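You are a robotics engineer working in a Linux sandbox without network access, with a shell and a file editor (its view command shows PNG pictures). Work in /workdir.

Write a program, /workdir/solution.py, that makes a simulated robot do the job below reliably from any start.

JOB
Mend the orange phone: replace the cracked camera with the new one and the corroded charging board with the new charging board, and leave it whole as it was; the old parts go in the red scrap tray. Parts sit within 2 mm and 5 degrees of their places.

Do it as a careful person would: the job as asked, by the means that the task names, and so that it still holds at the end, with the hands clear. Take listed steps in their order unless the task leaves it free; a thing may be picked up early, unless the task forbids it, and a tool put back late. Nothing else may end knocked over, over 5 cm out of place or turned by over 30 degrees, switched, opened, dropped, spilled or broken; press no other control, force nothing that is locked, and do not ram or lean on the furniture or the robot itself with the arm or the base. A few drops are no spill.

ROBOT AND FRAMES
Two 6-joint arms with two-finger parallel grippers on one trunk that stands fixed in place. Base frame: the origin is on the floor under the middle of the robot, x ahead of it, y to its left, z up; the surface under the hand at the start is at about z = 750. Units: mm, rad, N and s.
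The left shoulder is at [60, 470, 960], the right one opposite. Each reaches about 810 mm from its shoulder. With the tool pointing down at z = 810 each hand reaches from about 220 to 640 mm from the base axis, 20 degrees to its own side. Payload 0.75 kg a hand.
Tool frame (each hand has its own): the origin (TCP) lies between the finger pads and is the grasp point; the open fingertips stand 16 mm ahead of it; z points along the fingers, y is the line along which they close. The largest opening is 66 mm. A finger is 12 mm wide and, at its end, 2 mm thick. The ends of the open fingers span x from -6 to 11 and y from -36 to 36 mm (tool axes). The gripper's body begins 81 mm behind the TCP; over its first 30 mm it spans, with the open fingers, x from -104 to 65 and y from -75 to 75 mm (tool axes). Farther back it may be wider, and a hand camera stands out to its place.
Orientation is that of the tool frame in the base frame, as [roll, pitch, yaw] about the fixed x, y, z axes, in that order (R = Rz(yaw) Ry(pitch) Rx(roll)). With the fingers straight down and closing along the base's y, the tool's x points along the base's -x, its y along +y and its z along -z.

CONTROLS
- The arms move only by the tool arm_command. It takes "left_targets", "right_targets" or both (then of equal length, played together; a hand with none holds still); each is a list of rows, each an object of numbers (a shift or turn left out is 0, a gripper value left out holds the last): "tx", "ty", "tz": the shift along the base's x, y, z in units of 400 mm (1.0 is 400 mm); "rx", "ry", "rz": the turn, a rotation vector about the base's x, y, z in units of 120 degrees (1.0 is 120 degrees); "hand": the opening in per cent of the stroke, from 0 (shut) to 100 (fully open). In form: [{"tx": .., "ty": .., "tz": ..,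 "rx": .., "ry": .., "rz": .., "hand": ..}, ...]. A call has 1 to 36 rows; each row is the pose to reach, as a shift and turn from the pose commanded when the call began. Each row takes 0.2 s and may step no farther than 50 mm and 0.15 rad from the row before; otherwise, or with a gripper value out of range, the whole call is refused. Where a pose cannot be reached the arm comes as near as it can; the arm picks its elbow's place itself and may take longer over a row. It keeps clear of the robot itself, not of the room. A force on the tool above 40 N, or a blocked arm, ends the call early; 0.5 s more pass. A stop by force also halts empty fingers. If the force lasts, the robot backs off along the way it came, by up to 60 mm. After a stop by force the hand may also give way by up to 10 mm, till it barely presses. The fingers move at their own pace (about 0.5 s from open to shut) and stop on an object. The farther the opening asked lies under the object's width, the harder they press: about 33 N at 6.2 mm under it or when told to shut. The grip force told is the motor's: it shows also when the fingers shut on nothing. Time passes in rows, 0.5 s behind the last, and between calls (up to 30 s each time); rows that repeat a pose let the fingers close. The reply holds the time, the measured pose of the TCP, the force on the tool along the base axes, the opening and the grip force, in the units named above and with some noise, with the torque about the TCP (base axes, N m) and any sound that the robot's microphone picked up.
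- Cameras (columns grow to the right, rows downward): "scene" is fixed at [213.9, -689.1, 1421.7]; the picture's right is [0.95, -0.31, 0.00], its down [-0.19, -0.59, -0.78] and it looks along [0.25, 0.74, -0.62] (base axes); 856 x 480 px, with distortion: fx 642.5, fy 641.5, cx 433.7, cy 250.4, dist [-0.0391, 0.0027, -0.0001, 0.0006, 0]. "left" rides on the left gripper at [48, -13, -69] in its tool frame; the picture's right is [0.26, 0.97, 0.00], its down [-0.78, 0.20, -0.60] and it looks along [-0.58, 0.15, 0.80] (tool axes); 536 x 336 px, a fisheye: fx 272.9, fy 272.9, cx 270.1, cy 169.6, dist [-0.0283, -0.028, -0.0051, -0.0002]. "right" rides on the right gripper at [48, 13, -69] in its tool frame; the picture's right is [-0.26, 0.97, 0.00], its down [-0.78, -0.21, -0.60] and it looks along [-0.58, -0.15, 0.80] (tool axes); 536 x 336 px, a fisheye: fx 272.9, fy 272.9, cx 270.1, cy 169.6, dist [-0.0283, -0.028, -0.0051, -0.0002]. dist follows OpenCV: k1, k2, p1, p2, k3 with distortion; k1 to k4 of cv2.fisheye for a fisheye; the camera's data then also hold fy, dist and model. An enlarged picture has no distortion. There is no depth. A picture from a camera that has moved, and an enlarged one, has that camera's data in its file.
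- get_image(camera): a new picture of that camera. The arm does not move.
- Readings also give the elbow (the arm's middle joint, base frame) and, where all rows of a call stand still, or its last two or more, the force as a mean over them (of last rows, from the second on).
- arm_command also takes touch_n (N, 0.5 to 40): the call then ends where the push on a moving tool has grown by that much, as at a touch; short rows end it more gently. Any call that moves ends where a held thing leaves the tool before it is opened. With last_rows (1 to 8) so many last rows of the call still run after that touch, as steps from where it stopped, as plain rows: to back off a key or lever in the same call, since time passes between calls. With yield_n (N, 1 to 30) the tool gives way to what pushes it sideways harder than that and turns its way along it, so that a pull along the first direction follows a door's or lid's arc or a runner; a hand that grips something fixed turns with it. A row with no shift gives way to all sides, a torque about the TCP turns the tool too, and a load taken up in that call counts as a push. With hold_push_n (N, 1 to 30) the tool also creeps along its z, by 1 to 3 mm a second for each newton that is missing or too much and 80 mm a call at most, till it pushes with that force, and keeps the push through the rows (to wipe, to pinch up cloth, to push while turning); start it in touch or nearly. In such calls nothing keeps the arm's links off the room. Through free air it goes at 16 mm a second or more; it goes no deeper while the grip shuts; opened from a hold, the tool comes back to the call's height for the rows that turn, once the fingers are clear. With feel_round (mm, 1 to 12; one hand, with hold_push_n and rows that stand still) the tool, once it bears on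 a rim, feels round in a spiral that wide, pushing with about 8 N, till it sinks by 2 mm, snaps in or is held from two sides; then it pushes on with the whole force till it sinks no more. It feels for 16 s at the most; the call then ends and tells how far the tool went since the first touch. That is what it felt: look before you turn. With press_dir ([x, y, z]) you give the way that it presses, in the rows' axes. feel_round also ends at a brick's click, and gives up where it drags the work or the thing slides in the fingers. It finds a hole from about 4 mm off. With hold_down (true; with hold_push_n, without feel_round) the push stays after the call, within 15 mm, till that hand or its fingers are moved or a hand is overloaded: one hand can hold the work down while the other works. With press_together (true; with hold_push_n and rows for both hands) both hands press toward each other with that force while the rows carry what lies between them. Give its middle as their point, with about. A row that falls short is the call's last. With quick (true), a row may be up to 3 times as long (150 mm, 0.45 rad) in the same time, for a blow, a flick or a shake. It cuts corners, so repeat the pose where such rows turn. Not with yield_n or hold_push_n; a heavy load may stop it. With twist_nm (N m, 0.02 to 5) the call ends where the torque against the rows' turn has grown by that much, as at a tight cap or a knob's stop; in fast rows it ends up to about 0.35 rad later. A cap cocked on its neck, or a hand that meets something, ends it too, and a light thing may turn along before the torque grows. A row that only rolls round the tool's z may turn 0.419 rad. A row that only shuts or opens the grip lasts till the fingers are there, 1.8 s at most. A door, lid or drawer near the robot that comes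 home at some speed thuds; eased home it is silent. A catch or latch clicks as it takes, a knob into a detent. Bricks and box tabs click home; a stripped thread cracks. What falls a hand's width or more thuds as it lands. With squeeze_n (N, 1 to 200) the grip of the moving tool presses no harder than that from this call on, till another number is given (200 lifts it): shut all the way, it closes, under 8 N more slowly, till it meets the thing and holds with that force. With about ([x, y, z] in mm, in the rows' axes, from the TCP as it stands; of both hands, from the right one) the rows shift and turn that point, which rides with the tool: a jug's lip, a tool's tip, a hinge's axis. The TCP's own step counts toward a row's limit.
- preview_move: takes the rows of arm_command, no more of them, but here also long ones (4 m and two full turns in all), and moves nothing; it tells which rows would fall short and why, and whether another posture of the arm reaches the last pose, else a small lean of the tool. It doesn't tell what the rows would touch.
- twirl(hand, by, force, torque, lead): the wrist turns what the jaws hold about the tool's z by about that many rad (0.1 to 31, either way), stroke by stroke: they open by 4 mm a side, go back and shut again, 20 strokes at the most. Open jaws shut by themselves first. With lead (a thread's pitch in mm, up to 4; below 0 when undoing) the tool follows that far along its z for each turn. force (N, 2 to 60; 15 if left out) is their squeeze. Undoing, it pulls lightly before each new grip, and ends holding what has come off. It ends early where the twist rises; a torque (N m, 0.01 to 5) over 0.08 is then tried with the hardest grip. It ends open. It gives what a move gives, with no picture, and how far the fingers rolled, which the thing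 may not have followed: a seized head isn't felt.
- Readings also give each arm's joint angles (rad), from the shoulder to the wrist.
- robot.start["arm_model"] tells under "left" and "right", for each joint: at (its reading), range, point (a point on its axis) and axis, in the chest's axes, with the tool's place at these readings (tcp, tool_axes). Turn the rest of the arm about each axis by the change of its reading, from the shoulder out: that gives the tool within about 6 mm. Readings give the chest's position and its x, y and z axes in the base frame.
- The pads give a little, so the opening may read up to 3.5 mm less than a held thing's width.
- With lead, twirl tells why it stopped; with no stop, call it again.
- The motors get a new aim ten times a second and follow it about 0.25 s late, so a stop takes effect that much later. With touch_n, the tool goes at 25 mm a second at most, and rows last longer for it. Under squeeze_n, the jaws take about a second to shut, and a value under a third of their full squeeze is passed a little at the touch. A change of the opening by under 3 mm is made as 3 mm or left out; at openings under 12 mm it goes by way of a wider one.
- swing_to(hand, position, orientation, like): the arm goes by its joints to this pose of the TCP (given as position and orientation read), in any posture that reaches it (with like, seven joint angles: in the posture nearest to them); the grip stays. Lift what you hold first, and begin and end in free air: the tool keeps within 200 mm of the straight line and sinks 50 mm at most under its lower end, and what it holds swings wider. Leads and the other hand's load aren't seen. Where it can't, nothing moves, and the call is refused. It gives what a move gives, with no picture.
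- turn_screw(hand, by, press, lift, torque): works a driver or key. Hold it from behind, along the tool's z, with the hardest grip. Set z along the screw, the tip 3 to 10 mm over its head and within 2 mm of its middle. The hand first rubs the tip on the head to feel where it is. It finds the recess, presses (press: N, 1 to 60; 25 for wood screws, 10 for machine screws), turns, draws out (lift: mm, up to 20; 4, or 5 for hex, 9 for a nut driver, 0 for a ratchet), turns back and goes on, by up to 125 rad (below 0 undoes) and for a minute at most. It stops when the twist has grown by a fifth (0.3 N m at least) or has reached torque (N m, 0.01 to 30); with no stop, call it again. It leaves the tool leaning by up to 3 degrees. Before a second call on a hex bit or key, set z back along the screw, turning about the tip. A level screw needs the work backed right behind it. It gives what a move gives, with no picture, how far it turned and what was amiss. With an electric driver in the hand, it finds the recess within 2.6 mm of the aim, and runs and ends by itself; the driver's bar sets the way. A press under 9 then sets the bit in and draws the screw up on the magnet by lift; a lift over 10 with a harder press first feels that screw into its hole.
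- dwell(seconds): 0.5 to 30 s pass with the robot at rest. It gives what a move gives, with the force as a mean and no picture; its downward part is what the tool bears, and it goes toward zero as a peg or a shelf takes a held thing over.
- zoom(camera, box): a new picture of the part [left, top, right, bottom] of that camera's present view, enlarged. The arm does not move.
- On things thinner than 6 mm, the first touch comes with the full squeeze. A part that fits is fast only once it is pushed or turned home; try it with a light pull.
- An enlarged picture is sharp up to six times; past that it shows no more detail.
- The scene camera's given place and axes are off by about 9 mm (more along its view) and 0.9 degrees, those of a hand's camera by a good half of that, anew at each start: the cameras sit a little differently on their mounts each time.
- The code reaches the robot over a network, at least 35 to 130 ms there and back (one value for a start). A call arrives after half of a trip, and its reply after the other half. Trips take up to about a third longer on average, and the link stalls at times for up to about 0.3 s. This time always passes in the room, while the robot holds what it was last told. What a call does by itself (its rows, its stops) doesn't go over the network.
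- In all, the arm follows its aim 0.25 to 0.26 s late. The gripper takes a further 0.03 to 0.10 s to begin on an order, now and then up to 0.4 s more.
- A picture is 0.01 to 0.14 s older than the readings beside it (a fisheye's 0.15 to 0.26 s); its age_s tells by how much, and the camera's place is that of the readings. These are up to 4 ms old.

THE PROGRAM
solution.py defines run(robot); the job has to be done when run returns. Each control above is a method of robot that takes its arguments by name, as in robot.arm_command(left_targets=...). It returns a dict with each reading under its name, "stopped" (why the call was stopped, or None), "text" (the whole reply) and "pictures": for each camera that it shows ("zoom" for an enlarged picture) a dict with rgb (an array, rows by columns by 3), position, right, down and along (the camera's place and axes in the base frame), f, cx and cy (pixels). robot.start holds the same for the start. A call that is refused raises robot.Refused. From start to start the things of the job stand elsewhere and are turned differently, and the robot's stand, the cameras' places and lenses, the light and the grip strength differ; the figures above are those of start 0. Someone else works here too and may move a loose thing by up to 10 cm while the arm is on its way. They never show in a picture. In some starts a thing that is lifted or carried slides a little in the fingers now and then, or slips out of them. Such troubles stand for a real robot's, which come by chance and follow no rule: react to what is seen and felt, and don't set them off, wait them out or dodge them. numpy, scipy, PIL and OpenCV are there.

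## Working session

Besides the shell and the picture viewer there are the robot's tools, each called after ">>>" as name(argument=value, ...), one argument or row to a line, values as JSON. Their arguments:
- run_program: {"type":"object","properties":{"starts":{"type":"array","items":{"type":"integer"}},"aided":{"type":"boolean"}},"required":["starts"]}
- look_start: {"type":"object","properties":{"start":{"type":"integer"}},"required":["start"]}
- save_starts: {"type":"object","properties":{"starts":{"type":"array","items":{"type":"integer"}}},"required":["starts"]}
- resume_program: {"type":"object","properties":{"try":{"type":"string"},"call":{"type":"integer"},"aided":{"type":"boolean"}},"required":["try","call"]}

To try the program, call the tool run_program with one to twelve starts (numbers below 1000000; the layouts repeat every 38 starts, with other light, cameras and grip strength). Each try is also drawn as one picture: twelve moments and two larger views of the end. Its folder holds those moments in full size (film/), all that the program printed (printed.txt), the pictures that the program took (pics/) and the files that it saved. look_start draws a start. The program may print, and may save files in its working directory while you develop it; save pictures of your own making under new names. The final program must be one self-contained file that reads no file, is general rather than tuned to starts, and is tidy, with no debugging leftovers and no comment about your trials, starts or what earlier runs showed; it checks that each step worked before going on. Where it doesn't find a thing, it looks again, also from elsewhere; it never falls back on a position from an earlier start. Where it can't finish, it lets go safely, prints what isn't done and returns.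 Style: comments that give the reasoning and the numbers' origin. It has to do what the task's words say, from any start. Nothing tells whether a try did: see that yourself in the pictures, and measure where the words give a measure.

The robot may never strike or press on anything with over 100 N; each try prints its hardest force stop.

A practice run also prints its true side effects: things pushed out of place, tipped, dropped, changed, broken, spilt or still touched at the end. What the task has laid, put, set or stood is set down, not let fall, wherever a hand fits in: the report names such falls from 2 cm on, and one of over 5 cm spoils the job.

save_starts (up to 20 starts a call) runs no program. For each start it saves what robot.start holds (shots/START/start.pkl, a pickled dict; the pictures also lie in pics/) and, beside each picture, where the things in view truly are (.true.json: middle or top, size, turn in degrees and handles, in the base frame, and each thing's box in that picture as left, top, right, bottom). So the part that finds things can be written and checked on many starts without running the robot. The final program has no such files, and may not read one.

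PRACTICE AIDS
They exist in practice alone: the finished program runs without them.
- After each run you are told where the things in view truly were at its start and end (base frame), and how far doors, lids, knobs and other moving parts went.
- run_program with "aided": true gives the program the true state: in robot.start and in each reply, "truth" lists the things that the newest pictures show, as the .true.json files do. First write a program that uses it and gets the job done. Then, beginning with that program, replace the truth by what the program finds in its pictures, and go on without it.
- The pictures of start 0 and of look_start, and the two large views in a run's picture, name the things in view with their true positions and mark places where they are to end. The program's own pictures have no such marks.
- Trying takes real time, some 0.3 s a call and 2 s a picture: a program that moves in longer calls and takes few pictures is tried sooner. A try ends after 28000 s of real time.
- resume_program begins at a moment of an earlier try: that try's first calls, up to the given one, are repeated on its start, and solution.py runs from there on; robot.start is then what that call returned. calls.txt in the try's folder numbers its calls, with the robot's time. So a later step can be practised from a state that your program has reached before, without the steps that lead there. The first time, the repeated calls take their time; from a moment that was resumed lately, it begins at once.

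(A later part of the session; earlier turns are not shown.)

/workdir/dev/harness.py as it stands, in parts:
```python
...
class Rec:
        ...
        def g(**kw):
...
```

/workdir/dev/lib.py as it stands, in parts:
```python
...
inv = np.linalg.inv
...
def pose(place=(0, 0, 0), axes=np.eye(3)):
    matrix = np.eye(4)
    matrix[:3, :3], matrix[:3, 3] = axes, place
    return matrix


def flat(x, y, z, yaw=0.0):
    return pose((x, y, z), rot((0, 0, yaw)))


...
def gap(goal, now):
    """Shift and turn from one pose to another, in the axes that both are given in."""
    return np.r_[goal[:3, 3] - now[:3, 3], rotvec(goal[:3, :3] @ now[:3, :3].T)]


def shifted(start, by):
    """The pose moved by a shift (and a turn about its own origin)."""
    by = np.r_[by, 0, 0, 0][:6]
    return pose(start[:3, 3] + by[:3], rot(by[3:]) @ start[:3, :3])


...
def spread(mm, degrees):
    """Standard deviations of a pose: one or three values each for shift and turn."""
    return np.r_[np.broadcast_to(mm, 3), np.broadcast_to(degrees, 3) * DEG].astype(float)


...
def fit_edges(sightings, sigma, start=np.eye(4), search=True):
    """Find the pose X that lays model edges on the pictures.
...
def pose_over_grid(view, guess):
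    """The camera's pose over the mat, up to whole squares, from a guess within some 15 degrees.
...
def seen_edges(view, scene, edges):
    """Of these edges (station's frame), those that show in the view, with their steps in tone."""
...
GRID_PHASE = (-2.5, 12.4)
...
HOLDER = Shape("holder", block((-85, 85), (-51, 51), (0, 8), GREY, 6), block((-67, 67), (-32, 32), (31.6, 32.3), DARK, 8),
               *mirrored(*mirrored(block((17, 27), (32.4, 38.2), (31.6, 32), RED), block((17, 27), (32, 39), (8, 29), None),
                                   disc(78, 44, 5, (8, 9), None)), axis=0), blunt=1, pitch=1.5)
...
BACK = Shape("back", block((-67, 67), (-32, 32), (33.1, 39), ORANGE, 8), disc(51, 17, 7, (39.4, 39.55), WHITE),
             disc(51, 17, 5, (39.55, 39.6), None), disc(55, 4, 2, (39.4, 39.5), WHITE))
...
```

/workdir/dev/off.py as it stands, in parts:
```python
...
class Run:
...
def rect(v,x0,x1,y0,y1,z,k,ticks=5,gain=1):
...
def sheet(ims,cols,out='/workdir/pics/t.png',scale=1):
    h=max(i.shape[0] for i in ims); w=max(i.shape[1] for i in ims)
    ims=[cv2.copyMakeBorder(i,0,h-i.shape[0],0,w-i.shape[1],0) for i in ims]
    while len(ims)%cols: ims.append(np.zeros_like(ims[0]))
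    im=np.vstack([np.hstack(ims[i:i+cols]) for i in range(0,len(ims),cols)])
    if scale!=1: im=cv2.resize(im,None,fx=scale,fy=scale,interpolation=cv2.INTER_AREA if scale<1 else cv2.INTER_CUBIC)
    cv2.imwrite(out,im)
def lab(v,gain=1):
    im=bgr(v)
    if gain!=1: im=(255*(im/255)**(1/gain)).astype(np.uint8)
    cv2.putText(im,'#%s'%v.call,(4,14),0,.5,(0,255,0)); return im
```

>>> run_program(
  starts=[0,4,11,12],
  aided=true,
)

```text
start 0: the program ran to its end; ended at 586 s after 392 calls; force stops 0; side effects: ph back is still touched; picture: runs/013_start0/film.png
truly, at the start (base frame, mm): phone chassis middle [450.0, -94.0, 782.0], turned -90.0 degrees; new camera middle [401.0, 51.0, 764.0], turned -90.0 degrees; new charging board middle [339.0, 51.0, 763.0], turned -90.0 degrees; phone back middle [450.0, -94.0, 786.0], turned -90.0 degrees; red scrap tray top [520.0, 51.0, 754.0], turned -90.0 degrees; scrap tray middle [520.0, 51.0, 760.0], turned -90.0 degrees; cleaning caddy middle [450.0, 247.0, 761.0], turned -90.0 degrees; battery cell middle [325.0, -355.0, 763.0], turned -90.0 degrees; battery cell middle [325.0, -389.0, 763.0], turned -90.0 degrees; battery cell middle [325.0, -423.0, 763.0], turned -90.0 degrees; leaflet middle [707.0, -112.0, 883.0], turned -86.0 degrees; contact plate middle [440.0, -400.0, 762.0], turned -90.0 degrees; battery cell middle [325.0, -457.0, 763.0], turned -90.0 degrees
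truly, at the end (base frame, mm): phone chassis middle [450.0, -94.0, 782.0], turned -90.0 degrees; new camera middle [401.0, 51.0, 764.0], turned -90.0 degrees; new charging board middle [339.0, 51.0, 763.0], turned -90.0 degrees; mainboard cover middle [496.0, -94.0, 786.0], turned -91.0 degrees; speaker housing middle [399.0, -94.0, 786.0], turned -90.0 degrees; slim battery middle [445.0, -93.0, 786.0], turned -90.0 degrees; phone back middle [449.0, -93.0, 817.0], turned -89.0 degrees; red scrap tray top [520.0, 51.0, 754.0], turned -90.0 degrees; scrap tray middle [520.0, 51.0, 760.0], turned -90.0 degrees; leaflet middle [707.0, -112.0, 883.0], turned -86.0 degrees; battery cell middle [325.0, -355.0, 763.0], turned -90.0 degrees; contact plate middle [440.0, -400.0, 762.0], turned -90.0 degrees; cell spacer middle [545.0, -400.0, 760.0], turned -90.0 degrees; cleaning caddy middle [450.0, 247.0, 761.0], turned -90.0 degrees; polishing cloth middle [437.0, 539.0, 769.0], its own corners [[398.0, 539.0, 751.0], [456.0, 463.0, 751.0], [380.0, 564.0, 776.0], [455.0, 659.0, 751.0]], 23% lying open

start 4: the program ran to its end; ended at 913 s after 625 calls; force stops 0; side effects: ph port old is still touched; picture: runs/013_start4/film.png
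truly, at the start (base frame, mm): phone chassis middle [450.0, -194.0, 782.0], turned -90.0 degrees; new camera middle [401.0, -49.0, 764.0], turned -90.0 degrees; new charging board middle [339.0, -49.0, 763.0], turned -90.0 degrees; phone back middle [450.0, -194.0, 786.0], turned -90.0 degrees; red scrap tray top [520.0, -49.0, 754.0], turned -90.0 degrees; cleaning caddy middle [450.0, 147.0, 761.0], turned -90.0 degrees; scrap tray middle [520.0, -49.0, 760.0], turned -90.0 degrees; battery cell middle [325.0, -455.0, 763.0], turned -90.0 degrees; battery cell middle [325.0, -489.0, 763.0], turned -90.0 degrees; contact plate middle [440.0, -500.0, 762.0], turned -90.0 degrees; battery cell middle [325.0, -523.0, 763.0], turned -90.0 degrees; cell spacer middle [545.0, -500.0, 760.0], turned -90.0 degrees; leaflet middle [712.0, -216.0, 883.0], turned -88.0 degrees; battery cell middle [325.0, -557.0, 763.0], turned -90.0 degrees; battery cell middle [325.0, -591.0, 763.0], turned -90.0 degrees; battery cell middle [325.0, -625.0, 763.0], turned -90.0 degrees
truly, at the end (base frame, mm): phone chassis middle [450.0, -194.0, 782.0], turned -90.0 degrees; new camera middle [401.0, -49.0, 764.0], turned -90.0 degrees; new charging board middle [339.0, -49.0, 763.0], turned -90.0 degrees; mainboard cover middle [496.0, -194.0, 786.0], turned -90.0 degrees; speaker housing middle [370.0, -188.0, 761.0], turned -97.0 degrees; slim battery middle [335.0, -306.0, 752.0], turned -90.0 degrees; phone back middle [455.0, -310.0, 753.0], turned -90.0 degrees; cracked camera middle [501.0, -177.0, 786.0], turned -90.0 degrees; corroded charging board middle [428.0, -194.0, 812.0], turned -90.0 degrees; red scrap tray top [520.0, -49.0, 754.0], turned -90.0 degrees; scrap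 tray middle [520.0, -49.0, 760.0], turned -90.0 degrees; battery cell middle [325.0, -455.0, 763.0], turned -90.0 degrees; leaflet middle [712.0, -216.0, 883.0], turned -88.0 degrees; battery cell middle [325.0, -489.0, 763.0], turned -90.0 degrees; contact plate middle [440.0, -500.0, 762.0], turned -90.0 degrees; polishing cloth middle [437.0, 439.0, 769.0], its own corners [[398.0, 439.0, 751.0], [456.0, 363.0, 751.0], [380.0, 464.0, 776.0], [455.0, 559.0, 751.0]], 23% lying open

start 11: the program ran to its end; ended at 1135 s after 737 calls; force stops 0; side effects: none; picture: runs/013_start11/film.png
truly, at the start (base frame, mm): phone chassis middle [450.0, -144.0, 782.0], turned -90.0 degrees; new camera middle [401.0, 1.0, 764.0], turned -90.0 degrees; new charging board middle [338.0, 0.0, 763.0], turned -87.0 degrees; phone back middle [450.0, -144.0, 786.0], turned -90.0 degrees; cracked camera middle [501.0, -127.0, 786.0], turned -90.0 degrees; red scrap tray top [520.0, 1.0, 754.0], turned -90.0 degrees; contact plate middle [440.0, -450.0, 762.0], turned -90.0 degrees; battery cell middle [325.0, -405.0, 763.0], turned -90.0 degrees; battery cell middle [325.0, -439.0, 763.0], turned -90.0 degrees; cell spacer middle [545.0, -450.0, 760.0], turned -90.0 degrees; battery cell middle [325.0, -473.0, 763.0], turned -90.0 degrees; battery cell middle [325.0, -507.0, 763.0], turned -90.0 degrees; battery cell middle [325.0, -541.0, 763.0], turned -90.0 degrees; cleaning caddy middle [450.0, 197.0, 761.0], turned -90.0 degrees; scrap tray middle [520.0, 1.0, 760.0], turned -90.0 degrees; battery cell middle [325.0, -575.0, 763.0], turned -90.0 degrees
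truly, at the end (base frame, mm): phone chassis middle [450.0, -144.0, 782.0], turned -90.0 degrees; new camera middle [401.0, 1.0, 764.0], turned -90.0 degrees; new charging board middle [338.0, 0.0, 763.0], turned -87.0 degrees; mainboard cover middle [318.0, -104.0, 753.0], turned -90.0 degrees; speaker housing middle [318.0, -171.0, 753.0], turned -91.0 degrees; slim battery middle [424.0, -215.0, 758.0], turned -113.0 degrees; phone back middle [451.0, -282.0, 753.0], turned -84.0 degrees; cracked camera middle [484.0, -130.0, 787.0], turned -90.0 degrees; corroded charging board middle [428.0, -144.0, 785.0], turned -90.0 degrees; red scrap tray top [520.0, 1.0, 754.0], turned -90.0 degrees; scrap tray middle [520.0, 1.0, 760.0], turned -90.0 degrees; leaflet middle [760.0, -120.0, 883.0], turned -90.0 degrees; cell spacer middle [545.0, -450.0, 760.0], turned -90.0 degrees; cleaning caddy middle [450.0, 197.0, 761.0], turned -90.0 degrees; contact plate middle [440.0, -450.0, 762.0], turned -90.0 degrees; battery cell middle [325.0, -405.0, 763.0], turned -90.0 degrees

start 12: the program ran to its end; ended at 564 s after 376 calls; force stops 0; side effects: none; picture: runs/013_start12/film.png
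truly, at the start (base frame, mm): phone chassis middle [500.0, -144.0, 782.0], turned -90.0 degrees; new camera middle [451.0, 1.0, 764.0], turned -90.0 degrees; new charging board middle [389.0, 1.0, 763.0], turned -90.0 degrees; phone back middle [500.0, -144.0, 786.0], turned -90.0 degrees; cracked camera middle [551.0, -127.0, 786.0], turned -90.0 degrees; red scrap tray top [570.0, 1.0, 754.0], turned -90.0 degrees; battery cell middle [375.0, -405.0, 763.0], turned -90.0 degrees; battery cell middle [375.0, -439.0, 763.0], turned -90.0 degrees; cleaning caddy middle [500.0, 197.0, 761.0], turned -90.0 degrees; battery cell middle [375.0, -473.0, 763.0], turned -90.0 degrees; scrap tray middle [570.0, 1.0, 760.0], turned -90.0 degrees; contact plate middle [490.0, -450.0, 762.0], turned -90.0 degrees; battery cell middle [375.0, -507.0, 763.0], turned -90.0 degrees; battery cell middle [375.0, -541.0, 763.0], turned -90.0 degrees; battery cell middle [375.0, -575.0, 763.0], turned -90.0 degrees; cell spacer middle [595.0, -450.0, 760.0], turned -90.0 degrees
truly, at the end (base frame, mm): phone chassis middle [500.0, -144.0, 782.0], turned -90.0 degrees; new camera middle [451.0, 1.0, 764.0], turned -90.0 degrees; new charging board middle [389.0, 1.0, 763.0], turned -90.0 degrees; mainboard cover middle [423.0, -263.0, 757.0], turned -90.0 degrees; speaker housing middle [449.0, -144.0, 786.0], turned -90.0 degrees; slim battery middle [414.0, -160.0, 772.0], turned -90.0 degrees; phone back middle [492.0, -259.0, 753.0], turned -91.0 degrees; cracked camera middle [551.0, -127.0, 786.0], turned -90.0 degrees; corroded charging board middle [478.0, -144.0, 785.0], turned -90.0 degrees; red scrap tray top [570.0, 1.0, 754.0], turned -90.0 degrees; scrap tray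 middle [570.0, 1.0, 760.0], turned -90.0 degrees; battery cell middle [375.0, -405.0, 763.0], turned -90.0 degrees; contact plate middle [490.0, -450.0, 762.0], turned -90.0 degrees; battery cell middle [375.0, -439.0, 763.0], turned -90.0 degrees; cell spacer middle [595.0, -450.0, 760.0], turned -90.0 degrees; cleaning caddy middle [500.0, 197.0, 761.0], turned -90.0 degrees
```

```bash
cd /workdir; cat > dev/sum6.py <<'E'
import sys,re
prev=None
def cl(l):
    l=re.sub(r'-?\d+\.\d*',lambda m:'%.1f'%float(m.group()),l.rstrip()); l=re.sub(r' +',' ',l).replace('[ ','[').replace(' ]',']').replace('-0.0','0').replace('0.0','0'); return l[:130]
for l in open(sys.argv[1]):
    if re.search('settle|TEXT|mount',l): continue
    if 'located' in l:
        sh=float(re.findall(r'\] ([\d.]+) \[',l)[-1])
        if sh>.6: continue
    if 'press' in l: prev=l; continue
    if prev: print(cl(prev)); prev=None
    print(cl(l))
E
python3 dev/sum6.py runs/013_start0/out.txt | head -75; echo; python3 dev/sum6.py runs/013_start12/out.txt | head -40
```

```text
[13] ===== back
[18] found [0 0 0 0.1 0 0] 0.7
[21] down tip [-1.6 -0.4 35.2] rv [-0.3 0.1 0.1] F [-4.6 -3.6 3.6] open 66.0 0
[23] grip tip [0.6 -0.2 36.6] rv [-0.6 -0.8 0.2] F [-1.6 -0.6 0] open 62.7 32.2
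[26] pull ['pop'] [0.7 -0.7 6.1 -0.3 -0.1 0.1]
[38] lowered [1.2 -0.3 3.7 -0.2 -0.4 0.3] []
[50] TRY (0, 0, 0) False z 3.4 [0.9 -0.2 0.8 -0.2 -0.4 0] []
[51] sunk [0 0.4 0.2 -0.5 -0.3 0.2] [-4.7 -3.8 2.2] []
[55] press 24 [-0.2 0.7 -2.5 0.5 0.4 -0.4] [5.2 1.4 24.2] ['snap']
[58] located [3.3 0.5 48.5] [0.2 -0.4 0.4] [0 0 -0.2] 0.1 [0.1 0.1 0.1]
[58] END [-0.1 0.5 -2.0 0.5 0.4 -0.5] ['snap']
[59] pull ['pop'] [2.2 0.3 10.9 0.1 -0.6 0]
[71] lowered [1.5 0.9 3.6 0.1 -0.3 0] []
[72] TRY (0.7, 0, 0) True z 3.3 [0.5 -0.1 0.8 0 -0.3 -0.1] []
[73] sunk [0.6 0.3 1.1 -0.2 -0.2 0] [-2.0 -1.4 4.3] []
[77] press 24 [0.3 0.2 -1.1 0.5 0.3 -0.4] [5.0 2.8 24.7] []
[80] END [0.1 0.1 0.2 0.5 -0.1 -0.4] []
[81] pull [] [1.4 0.1 9.2 0.2 -0.4 -0.3]
[86] lowered [0.9 0.6 3.9 0.1 -0.7 0.1] []
[89] TRY (-0.7, 0, 0) True z 1.9 [-0.5 -0.2 0.8 -0.1 -0.4 0.2] []
[90] sunk [-0.1 -0.1 1.2 -0.4 -0.4 0.3] [-9.1 -7.2 3.6] []
[94] press 24 [-0.3 0.2 -0.8 0.5 0.2 -0.4] [-2.2 -3.3 24.0] []
[97] END [0.5 -0.2 0.2 0.5 -0.1 -0.4] []
[98] pull [] [1.2 -0.3 8.9 0.2 -0.4 -0.3]
[107] lowered [-0.2 0.7 3.3 -0.1 0.1 0.1] []
[109] TRY (0, 0.7, 0) True z 2.7 [-0.3 0.6 0.8 -0.1 0.1 0.1] []
[110] sunk [0.7 0.5 0 -0.3 0.1 0.2] [1.3 0.3 3.2] []
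[114] press 24 [0.6 0.2 -0.8 0.4 0.6 -0.2] [-2.9 -3.8 25.4] []
[117] END [0.7 0.1 0.1 0.5 0.3 -0.1] []
[118] pull [] [1.8 0.1 8.4 0.3 0 0]
[130] lowered [0.2 1.6 3.5 0.4 -0.3 -0.1] []
[132] TRY (0, 0, 0) True z 2.4 [0.3 -0.3 0.8 -0.3 -0.2 0] []
[133] sunk [-0.1 0.1 0.2 -0.7 -0.1 0.2] [-4.6 -2.1 3.0] []
[137] press 24 [-0.3 0.1 -0.8 0.2 0.5 -0.4] [1.4 -0.8 26.8] []
[140] END [0.4 -0.4 0.1 0.2 0.4 -0.4] []
[141] pull [] [3.3 0.9 10.9 0.3 -0.3 -0.5]
[144] located [4.9 -1.5 56.8] [1.1 0.1 0.4] [0.1 -0.1 0] 0.6 [0.2 0.2 0.2]
[153] lowered [1.1 -0.5 2.2 -0.1 0 0] []
[156] TRY (1.4, 0, 0) True z 2.3 [1.5 -0.1 0.8 -0.1 -0.1 0.1] []
[157] sunk [1.7 0.2 1.8 -0.2 0 0] [-8.0 -6.7 5.1] []
[161] press 24 [1.2 0.3 0.9 0.6 0.9 -0.8] [-3.2 -3.8 25.0] []
[164] END [0.4 0.1 1.4 0.1 1.1 -0.7] []
[165] pull [] [1.9 -0.7 11.8 0 0.8 -0.7]
[174] lowered [-1.6 0.2 3.0 0 -0.1 0.1] []
[175] TRY (-1.4, 0, 0) True z 1.8 [-1.7 0 0.8 -0.2 0.1 0.1] []
[176] sunk [-0.3 0 -0.1 0 0 0] [3.3 2.4 2.7] []
[180] press 24 [-0.3 0.1 -1.0 0.8 0.4 -0.5] [7.2 4.2 26.3] []
[183] END [-0.2 -0.3 0.1 0.8 0.5 -0.6] []
[184] pull [] [2.9 1.8 12.9 1.4 -0.2 -0.7]
[193] lowered [-0.2 -1.6 2.5 0 0 0] []
[200] TRY (0, -1.4, 0) True z 3.4 [0.2 -1.3 0.8 0 -0.2 0] []
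[201] sunk [-0.2 -0.4 0.1 -0.1 0 0.1] [-8.1 -7.6 2.3] []
[205] press 24 [-0.1 0.1 -0.7 0.5 0.4 -0.3] [2.0 0.2 25.1] []
[208] END [0 -0.4 1.4 0.5 0.5 -0.4] []
[209] pull [] [2.2 1.1 12.5 0.7 0.3 -0.5]
[221] lowered [-1.2 -0.5 1.7 0 0.4 0.7] []
[233] TRY (0, 0, 1) True z 3.1 [0.2 0.1 0.8 0.2 0.1 0.9] []
[234] sunk [0 -0.2 -0.1 -0.1 0.3 0.8] [-9.1 -8.3 3.7] []
[238] press 24 [-0.2 -0.3 -0.9 0.7 0.7 0.3] [-5.6 -4.7 23.4] []
[241] END [0.2 -0.2 0.1 0.8 0.7 0.2] []
[242] pull [] [1.4 0.3 9.3 0.8 0.7 0.1]
[247] lowered [1.0 1.4 3.6 -0.2 -0.1 0] []
[248] TRY (1, 1, 0) True z 2.8 [1.1 1.1 0.8 -0.1 -0.1 0] []
[249] sunk [0.5 0.3 0 -0.5 0.2 0] [-9.3 -7.0 3.3] []
[253] press 24 [0.3 0.5 -1.1 0.4 0.8 -0.6] [4.7 2.9 26.5] []
[256] located [3.6 0.1 48.3] [0.2 -0.1 0.6] [0 0.1 -0.1] 0.3 [0.1 0.1 0.1]
[256] END [0 0.1 0 0.4 0.9 -0.8] []
[257] pull [] [1.7 1.3 10 0.8 0.5 -0.8]
[269] lowered [2.0 1.3 4.0 0.1 -0.1 -0.3] []
[281] TRY (2.2, 0, 0) False z 4.0 [2.3 0.4 0.8 -0.1 -0.4 0.2] []
[282] sunk [3.5 1.8 2.2 0.1 -0.5 0.2] [-2.4 -1.7 5.2] []
[286] press 24 [2.6 1.4 0.1 0.6 0.1 -0.1] [-2.5 -3.9 22.3] []
[289] END [2.2 0.1 1.1 0.4 0.2 -0.2] []
[290] pull [] [3.1 0.5 10.6 0.3 0.3 -0.3]
[295] lowered [-0.1 2.4 3.5 -0.1 -0.1 0] []

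[11] located [-22.2 -38.1 120.1] [-8.7 -2.7 1.3] [0.7 2.6 -1.4] 0.6 [0.5 0.3 0.2]
[11] located [-30.9 -40.8 121.4] [-0.2 0.2 -0.1] [-0.1 0.1 0] 0.6 [0.5 0.3 0.2]
[13] located [0.1 -0.2 94.0] [3.7 1.0 1.7] [0.2 0 -0.2] 0.6 [0.3 0.2 0.2]
[13] located [3.8 0.8 95.7] [0.1 0 0] [0 0 0] 0.6 [0.3 0.2 0.2]
[13] ===== back
[15] located [4.6 -2.3 85.3] [-0.2 -0.5 0.3] [0.1 0.1 0.1] 0.5 [0.3 0.1 0.2]
[18] located [3.6 -0.3 61.7] [-0.5 -0.5 0.5] [0.1 0 -0.2] 0.5 [0.1 0.1 0.1]
[18] located [3.1 -0.8 62.1] [0 0 0] [0 0 0] 0.5 [0.1 0.1 0.1]
[18] found [-1.8 0 -0.1 0 0 0] 0.3
[28] down tip [-1.1 0.2 33.2] rv [-0.1 0.2 0] F [-2.9 -2.1 3.1] open 66.1 0.1
[33] grip tip [0.7 0.1 35.2] rv [-0.5 -0.5 0.4] F [5.8 4.9 -0.8] open 62.8 29.3
[36] pull [] [0.2 -0.4 6.0 -0.4 0.1 0]
[41] ===== battery
[43] located [-2.7 0.3 85.5] [-4.4 -0.1 -0.8] [0.5 0.7 0.3] 0.3 [0.1 0.2 0.1]
[43] located [-7.0 0.3 84.7] [-0.4 -0.2 0.2] [0.2 0.5 0.1] 0.3 [0.1 0.2 0.1]
[46] located [-2.4 -0.6 61.8] [0.8 0.6 -0.2] [-0.9 0.1 -0.2] 0.3 [0 0.1 0.1]
[46] located [-1.7 0 61.6] [0 0.1 0] [-0.1 0 0] 0.3 [0 0.1 0.1]
[46] found [0 -0.2 0.1 0 0 0.3] 0.3
[55] down tip [-4.4 1.0 35.9] rv [-0.1 0 0.1] F [-1.4 -0.5 2.9] open 61.0 0.1
[57] grip tip [-4.2 -0.5 35.6] rv [-0.3 -0.4 0.1] F [0.3 0.7 -0.5] open 56.9 30.3
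[59] located [-1.2 -0.4 51.6] [0.1 -0.1 0.4] [0.2 -0.2 0.2] 0.3 [0 0.1 0.1]
[60] pull ['pop'] [1.9 1.2 12.2 0.3 -0.4 0.1]
[65] ===== speaker
[67] located [-50.1 0.4 82.4] [-1.9 -2.4 -1.5] [0.9 -2.7 -0.2] 0.3 [0.1 0.2 0.2]
[67] located [-52.0 -2.0 80.9] [0.1 -0.1 1.2] [-0.1 -0.5 0.3] 0.3 [0.1 0.2 0.2]
[70] located [-47.6 0.5 62.1] [-1.2 -0.4 -0.2] [0 -0.2 0] 0.3 [0 0.1 0.1]
[70] located [-48.8 0.1 61.9] [0.3 -0.4 0.1] [0.7 -0.8 0.1] 0.3 [0 0.1 0.1]
[70] found [-3.7 0 0.1 0 0 0.2] 0.4
[74] down tip [-56.3 -0.6 33.7] rv [-0.1 0 0.2] F [-1.3 -0.8 1.4] open 65.0 0.1
[76] grip tip [-54.6 -0.5 35.1] rv [-0.3 0.1 0.2] F [-9.1 -6.4 1.7] open 52.9 29.6
[78] located [-51.5 -0.4 51.1] [-0.8 -0.6 0.7] [-0.5 0.4 0.5] 0.2 [0.1 0.1 0.1]
[78] located [-52.2 -1.0 51.8] [0.3 0.8 -0.9] [-0.3 0.5 -0.2] 0.3 [0.1 0.1 0.1]
[79] pull ['pop'] [-3.3 0.4 9.2 0.1 -0.3 0.2]
[84] ===== board
[86] located [-45.5 -1.2 82.3] [5.1 1.5 0.9] [-0.8 2.0 -0.9] 0.4 [0.1 0.1 0.1]
[86] located [-40.4 0.3 83.2] [-0.1 0 0.1] [0 0.1 0] 0.4 [0.1 0.1 0.1]
[89] located [-44.1 -0.5 61.5] [0.1 0.3 -0.2] [0.5 -0.6 -0.1] 0.3 [0.1 0.1 0.1]
[89] found [0 0.1 0 0 -0.1 -0.2] 0.4
[94] down tip [-47.4 0.5 36.1] rv [0.2 -0.2 0.1] F [-2.2 -2.5 3.4] open 26.8 0.1
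[99] grip tip [-48.2 -0.1 34.1] rv [-0.1 0.1 0.1] F [-1.9 -1.8 2.3] open 0 23.1Exception ignored on flushing sys.stdout:
BrokenPipeError: [Errno 32] Broken pipe
```

```bash
cd /workdir && cat > dev/t.py <<'E'
from off import *
R=Run('013_start12')
print([(k,v.pose[:3,3].round(0)) for k,v in R.views.items() if k<20])
for k in (2,9,10,11,13): print(k,R.replies[k][0],R.replies[k][2].get('right_position'),R.replies[k][2].get('right_orientation'))
print([t for t in R.L[0][2]['truth'] if t['name']=='phone back'])
sheet([lab(R.views[k]) for k in (9,11,13,17)],4,scale=0.6)
E
python3 dev/t.py
```

```text
[(4, array([ 350., -207.,  967.])), (5, array([ 350., -207.,  967.])), (7, array([ 350., -208.,  966.])), (8, array([ 350., -208.,  966.])), (9, array([ 350., -208.,  966.])), (11, array([-81., -27., 185.])), (13, array([-44.,  14., 161.])), (15, array([-44.,  11., 150.])), (17, array([-45.,  12., 127.])), (18, array([-45.,  12., 127.]))]
2 swing_to [398.1, -219.4, 897.7] [-3.138, -0.009, -3.138]
9 zoom None None
10 arm_command [493.2, -183.6, 872.1] [3.089, 0.044, -3.131]
11 zoom None None
13 zoom None None
[{'name': 'phone back', 'centre': [500.0, -144.0, 786.0], 'size': [64.0, 134.0, 6.0], 'yaw': -90.0, 'tilt': 0, 'foot_top_z': [783.0, 790.0]}]
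```

View /workdir/pics/t.png

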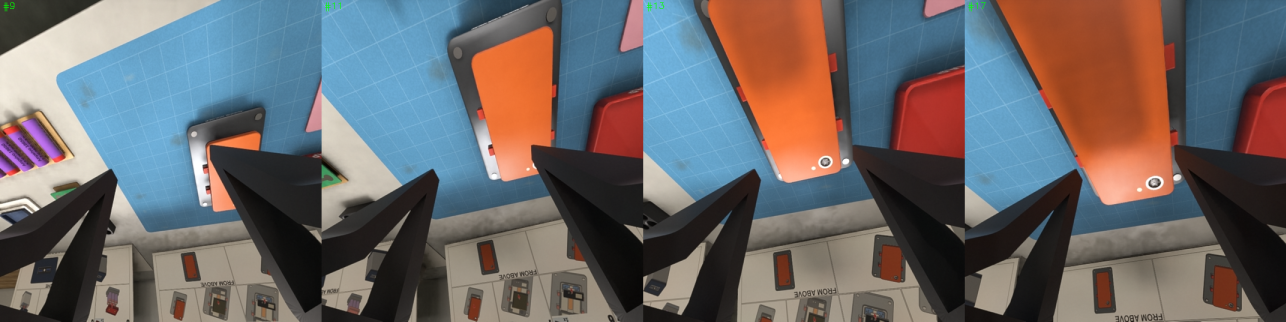

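```bash
cd /workdir && cat > dev/t.py <<'E'
from off import *
I4=np.eye(4)
for name,P in (('013_start12',(500,-144)),('013_start0',(450,-94)),('013_start4',(450,-194)),('013_start11',(450,-144)),('009_start1',(500,-144))):
    R=Run(name); v=R.views[9]; g=flat(-P[0],-P[1],-750)@v.pose; p=pose_over_grid(v,g); p[:2,3]+=GRID_PHASE; p[:2,3]+=np.round((g[:2,3]-p[:2,3])/25)*25
    best=[]
    for dx in (-50,-25,0,25,50):
        for dy in (-25,0,25):
            v.pose=shifted(p,(dx,dy,0)); sc=[(HOLDER,I4),(BACK,I4)]
            E=seen_edges(v,sc,BACK.edges); X,sh,e=fit_edges([(v,inv(v.pose),E)],spread(.5,.1),search=False); best.append((round(sh,2),dx,dy))
    b=max(best); print(name,sorted(best)[-2:],gap(shifted(p,(b[1],b[2],0)),g)/spread(1,1))
E
python3 dev/t.py
```

```text
013_start12 [(np.float64(0.47), 25, 0), (np.float64(0.48), 50, 25)] [38.67 30.47 -4.29 -2.98  2.48 -0.73]
013_start0 [(np.float64(0.28), 25, 25), (np.float64(0.29), 25, 0)] [16.78 11.32 -4.7  -4.68 -2.14  2.26]
013_start4 [(np.float64(0.19), 25, 0), (np.float64(0.38), 0, 0)] [ 7.8  -3.04 -2.56  1.31  2.63  4.83]
013_start11 [(np.float64(0.4), 50, 25), (np.float64(0.47), 25, 0)] [ 15.13   5.64 -14.27  -2.17   2.47   3.05]
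009_start1 [(np.float64(0.44), 25, 25), (np.float64(0.47), 0, 0)] [0.25 2.01 4.36 0.41 1.32 3.22]
```

```bash
cd /workdir && cat > dev/t.py <<'E'
from off import *
I4=np.eye(4)
for name,P in (('013_start12',(500,-144)),('013_start0',(450,-94)),('013_start4',(450,-194)),('013_start11',(450,-144)),('009_start1',(500,-144))):
    R=Run(name)
    for k in (11,13,15):
        if k not in R.views or not R.views[k].known: continue
        v=R.views[k]; r=R.replies[k-1][2]; rd=flat(-P[0],-P[1],-750)@pose(r['right_position'],Rotation.from_euler('xyz',r['right_orientation']).as_matrix())
        print(name,k,v.extra[0][:3,3],gap(v.extra[0],rd)/spread(1,1))
R=Run('013_start12'); ims=[]
for k in (11,13): ims.append(rect(R.views[k],-130,110,-70,90,39.5,2.4,ticks=20))
R=Run('013_start11')
for k in (11,13): ims.append(rect(R.views[k],-130,110,-70,90,39.5,2.4,ticks=20))
sheet(ims,2)
E
python3 dev/t.py
```

```text
013_start12 11 [-31.1  -40.63 121.31] [-24.3   -1.03  -0.79  -1.86   0.5   -2.23]
013_start12 13 [ 3.86  0.81 95.67] [-24.64  -1.29  -0.23  -1.87   0.41  -2.48]
013_start12 15 [ 4.39 -2.78 85.56] [-24.51  -1.38   0.06  -1.72   0.3   -2.4 ]
013_start0 11 [-33.75 -38.46 120.16] [ 0.45  6.04 -4.34 -4.06 -6.07  0.32]
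013_start0 13 [ 3.78 -3.53 96.59] [ 0.68  6.17 -4.71 -4.39 -6.01 -0.43]
013_start0 15 [ 6.16 -1.11 85.77] [ 0.66  6.39 -4.43 -4.23 -5.84 -0.32]
013_start4 11 [-27.8  -45.19 123.04] [-2.6   1.31 -0.16  1.22 -0.52  3.84]
013_start4 13 [-5.06  5.46 95.91] [-1.66  1.56  0.11  1.07 -0.45  3.71]
013_start4 15 [ 3.05 -0.95 85.22] [-1.25  1.55  0.32  1.65  0.12  3.73]
013_start11 11 [-28.57 -42.87 121.55] [ 0.43 -1.37 -0.35 -1.37 -0.31  2.05]
013_start11 13 [ 1.99 -0.06 96.27] [ 1.09 -1.26  0.27 -1.26 -0.01  1.68]
013_start11 15 [ 5.06 -2.58 83.91] [ 1.26 -1.08  0.21 -1.31  0.25  1.75]
009_start1 11 [-25.35 -46.68 121.67] [-0.65  3.42  0.07  0.85 -0.85  3.01]
009_start1 13 [-0.41  5.32 95.58] [-0.71  3.12 -0.22  1.35 -0.96  2.93]
009_start1 15 [ 2.79 -1.51 63.65] [-1.01  3.49 -0.05  1.32 -0.94  2.98]
```

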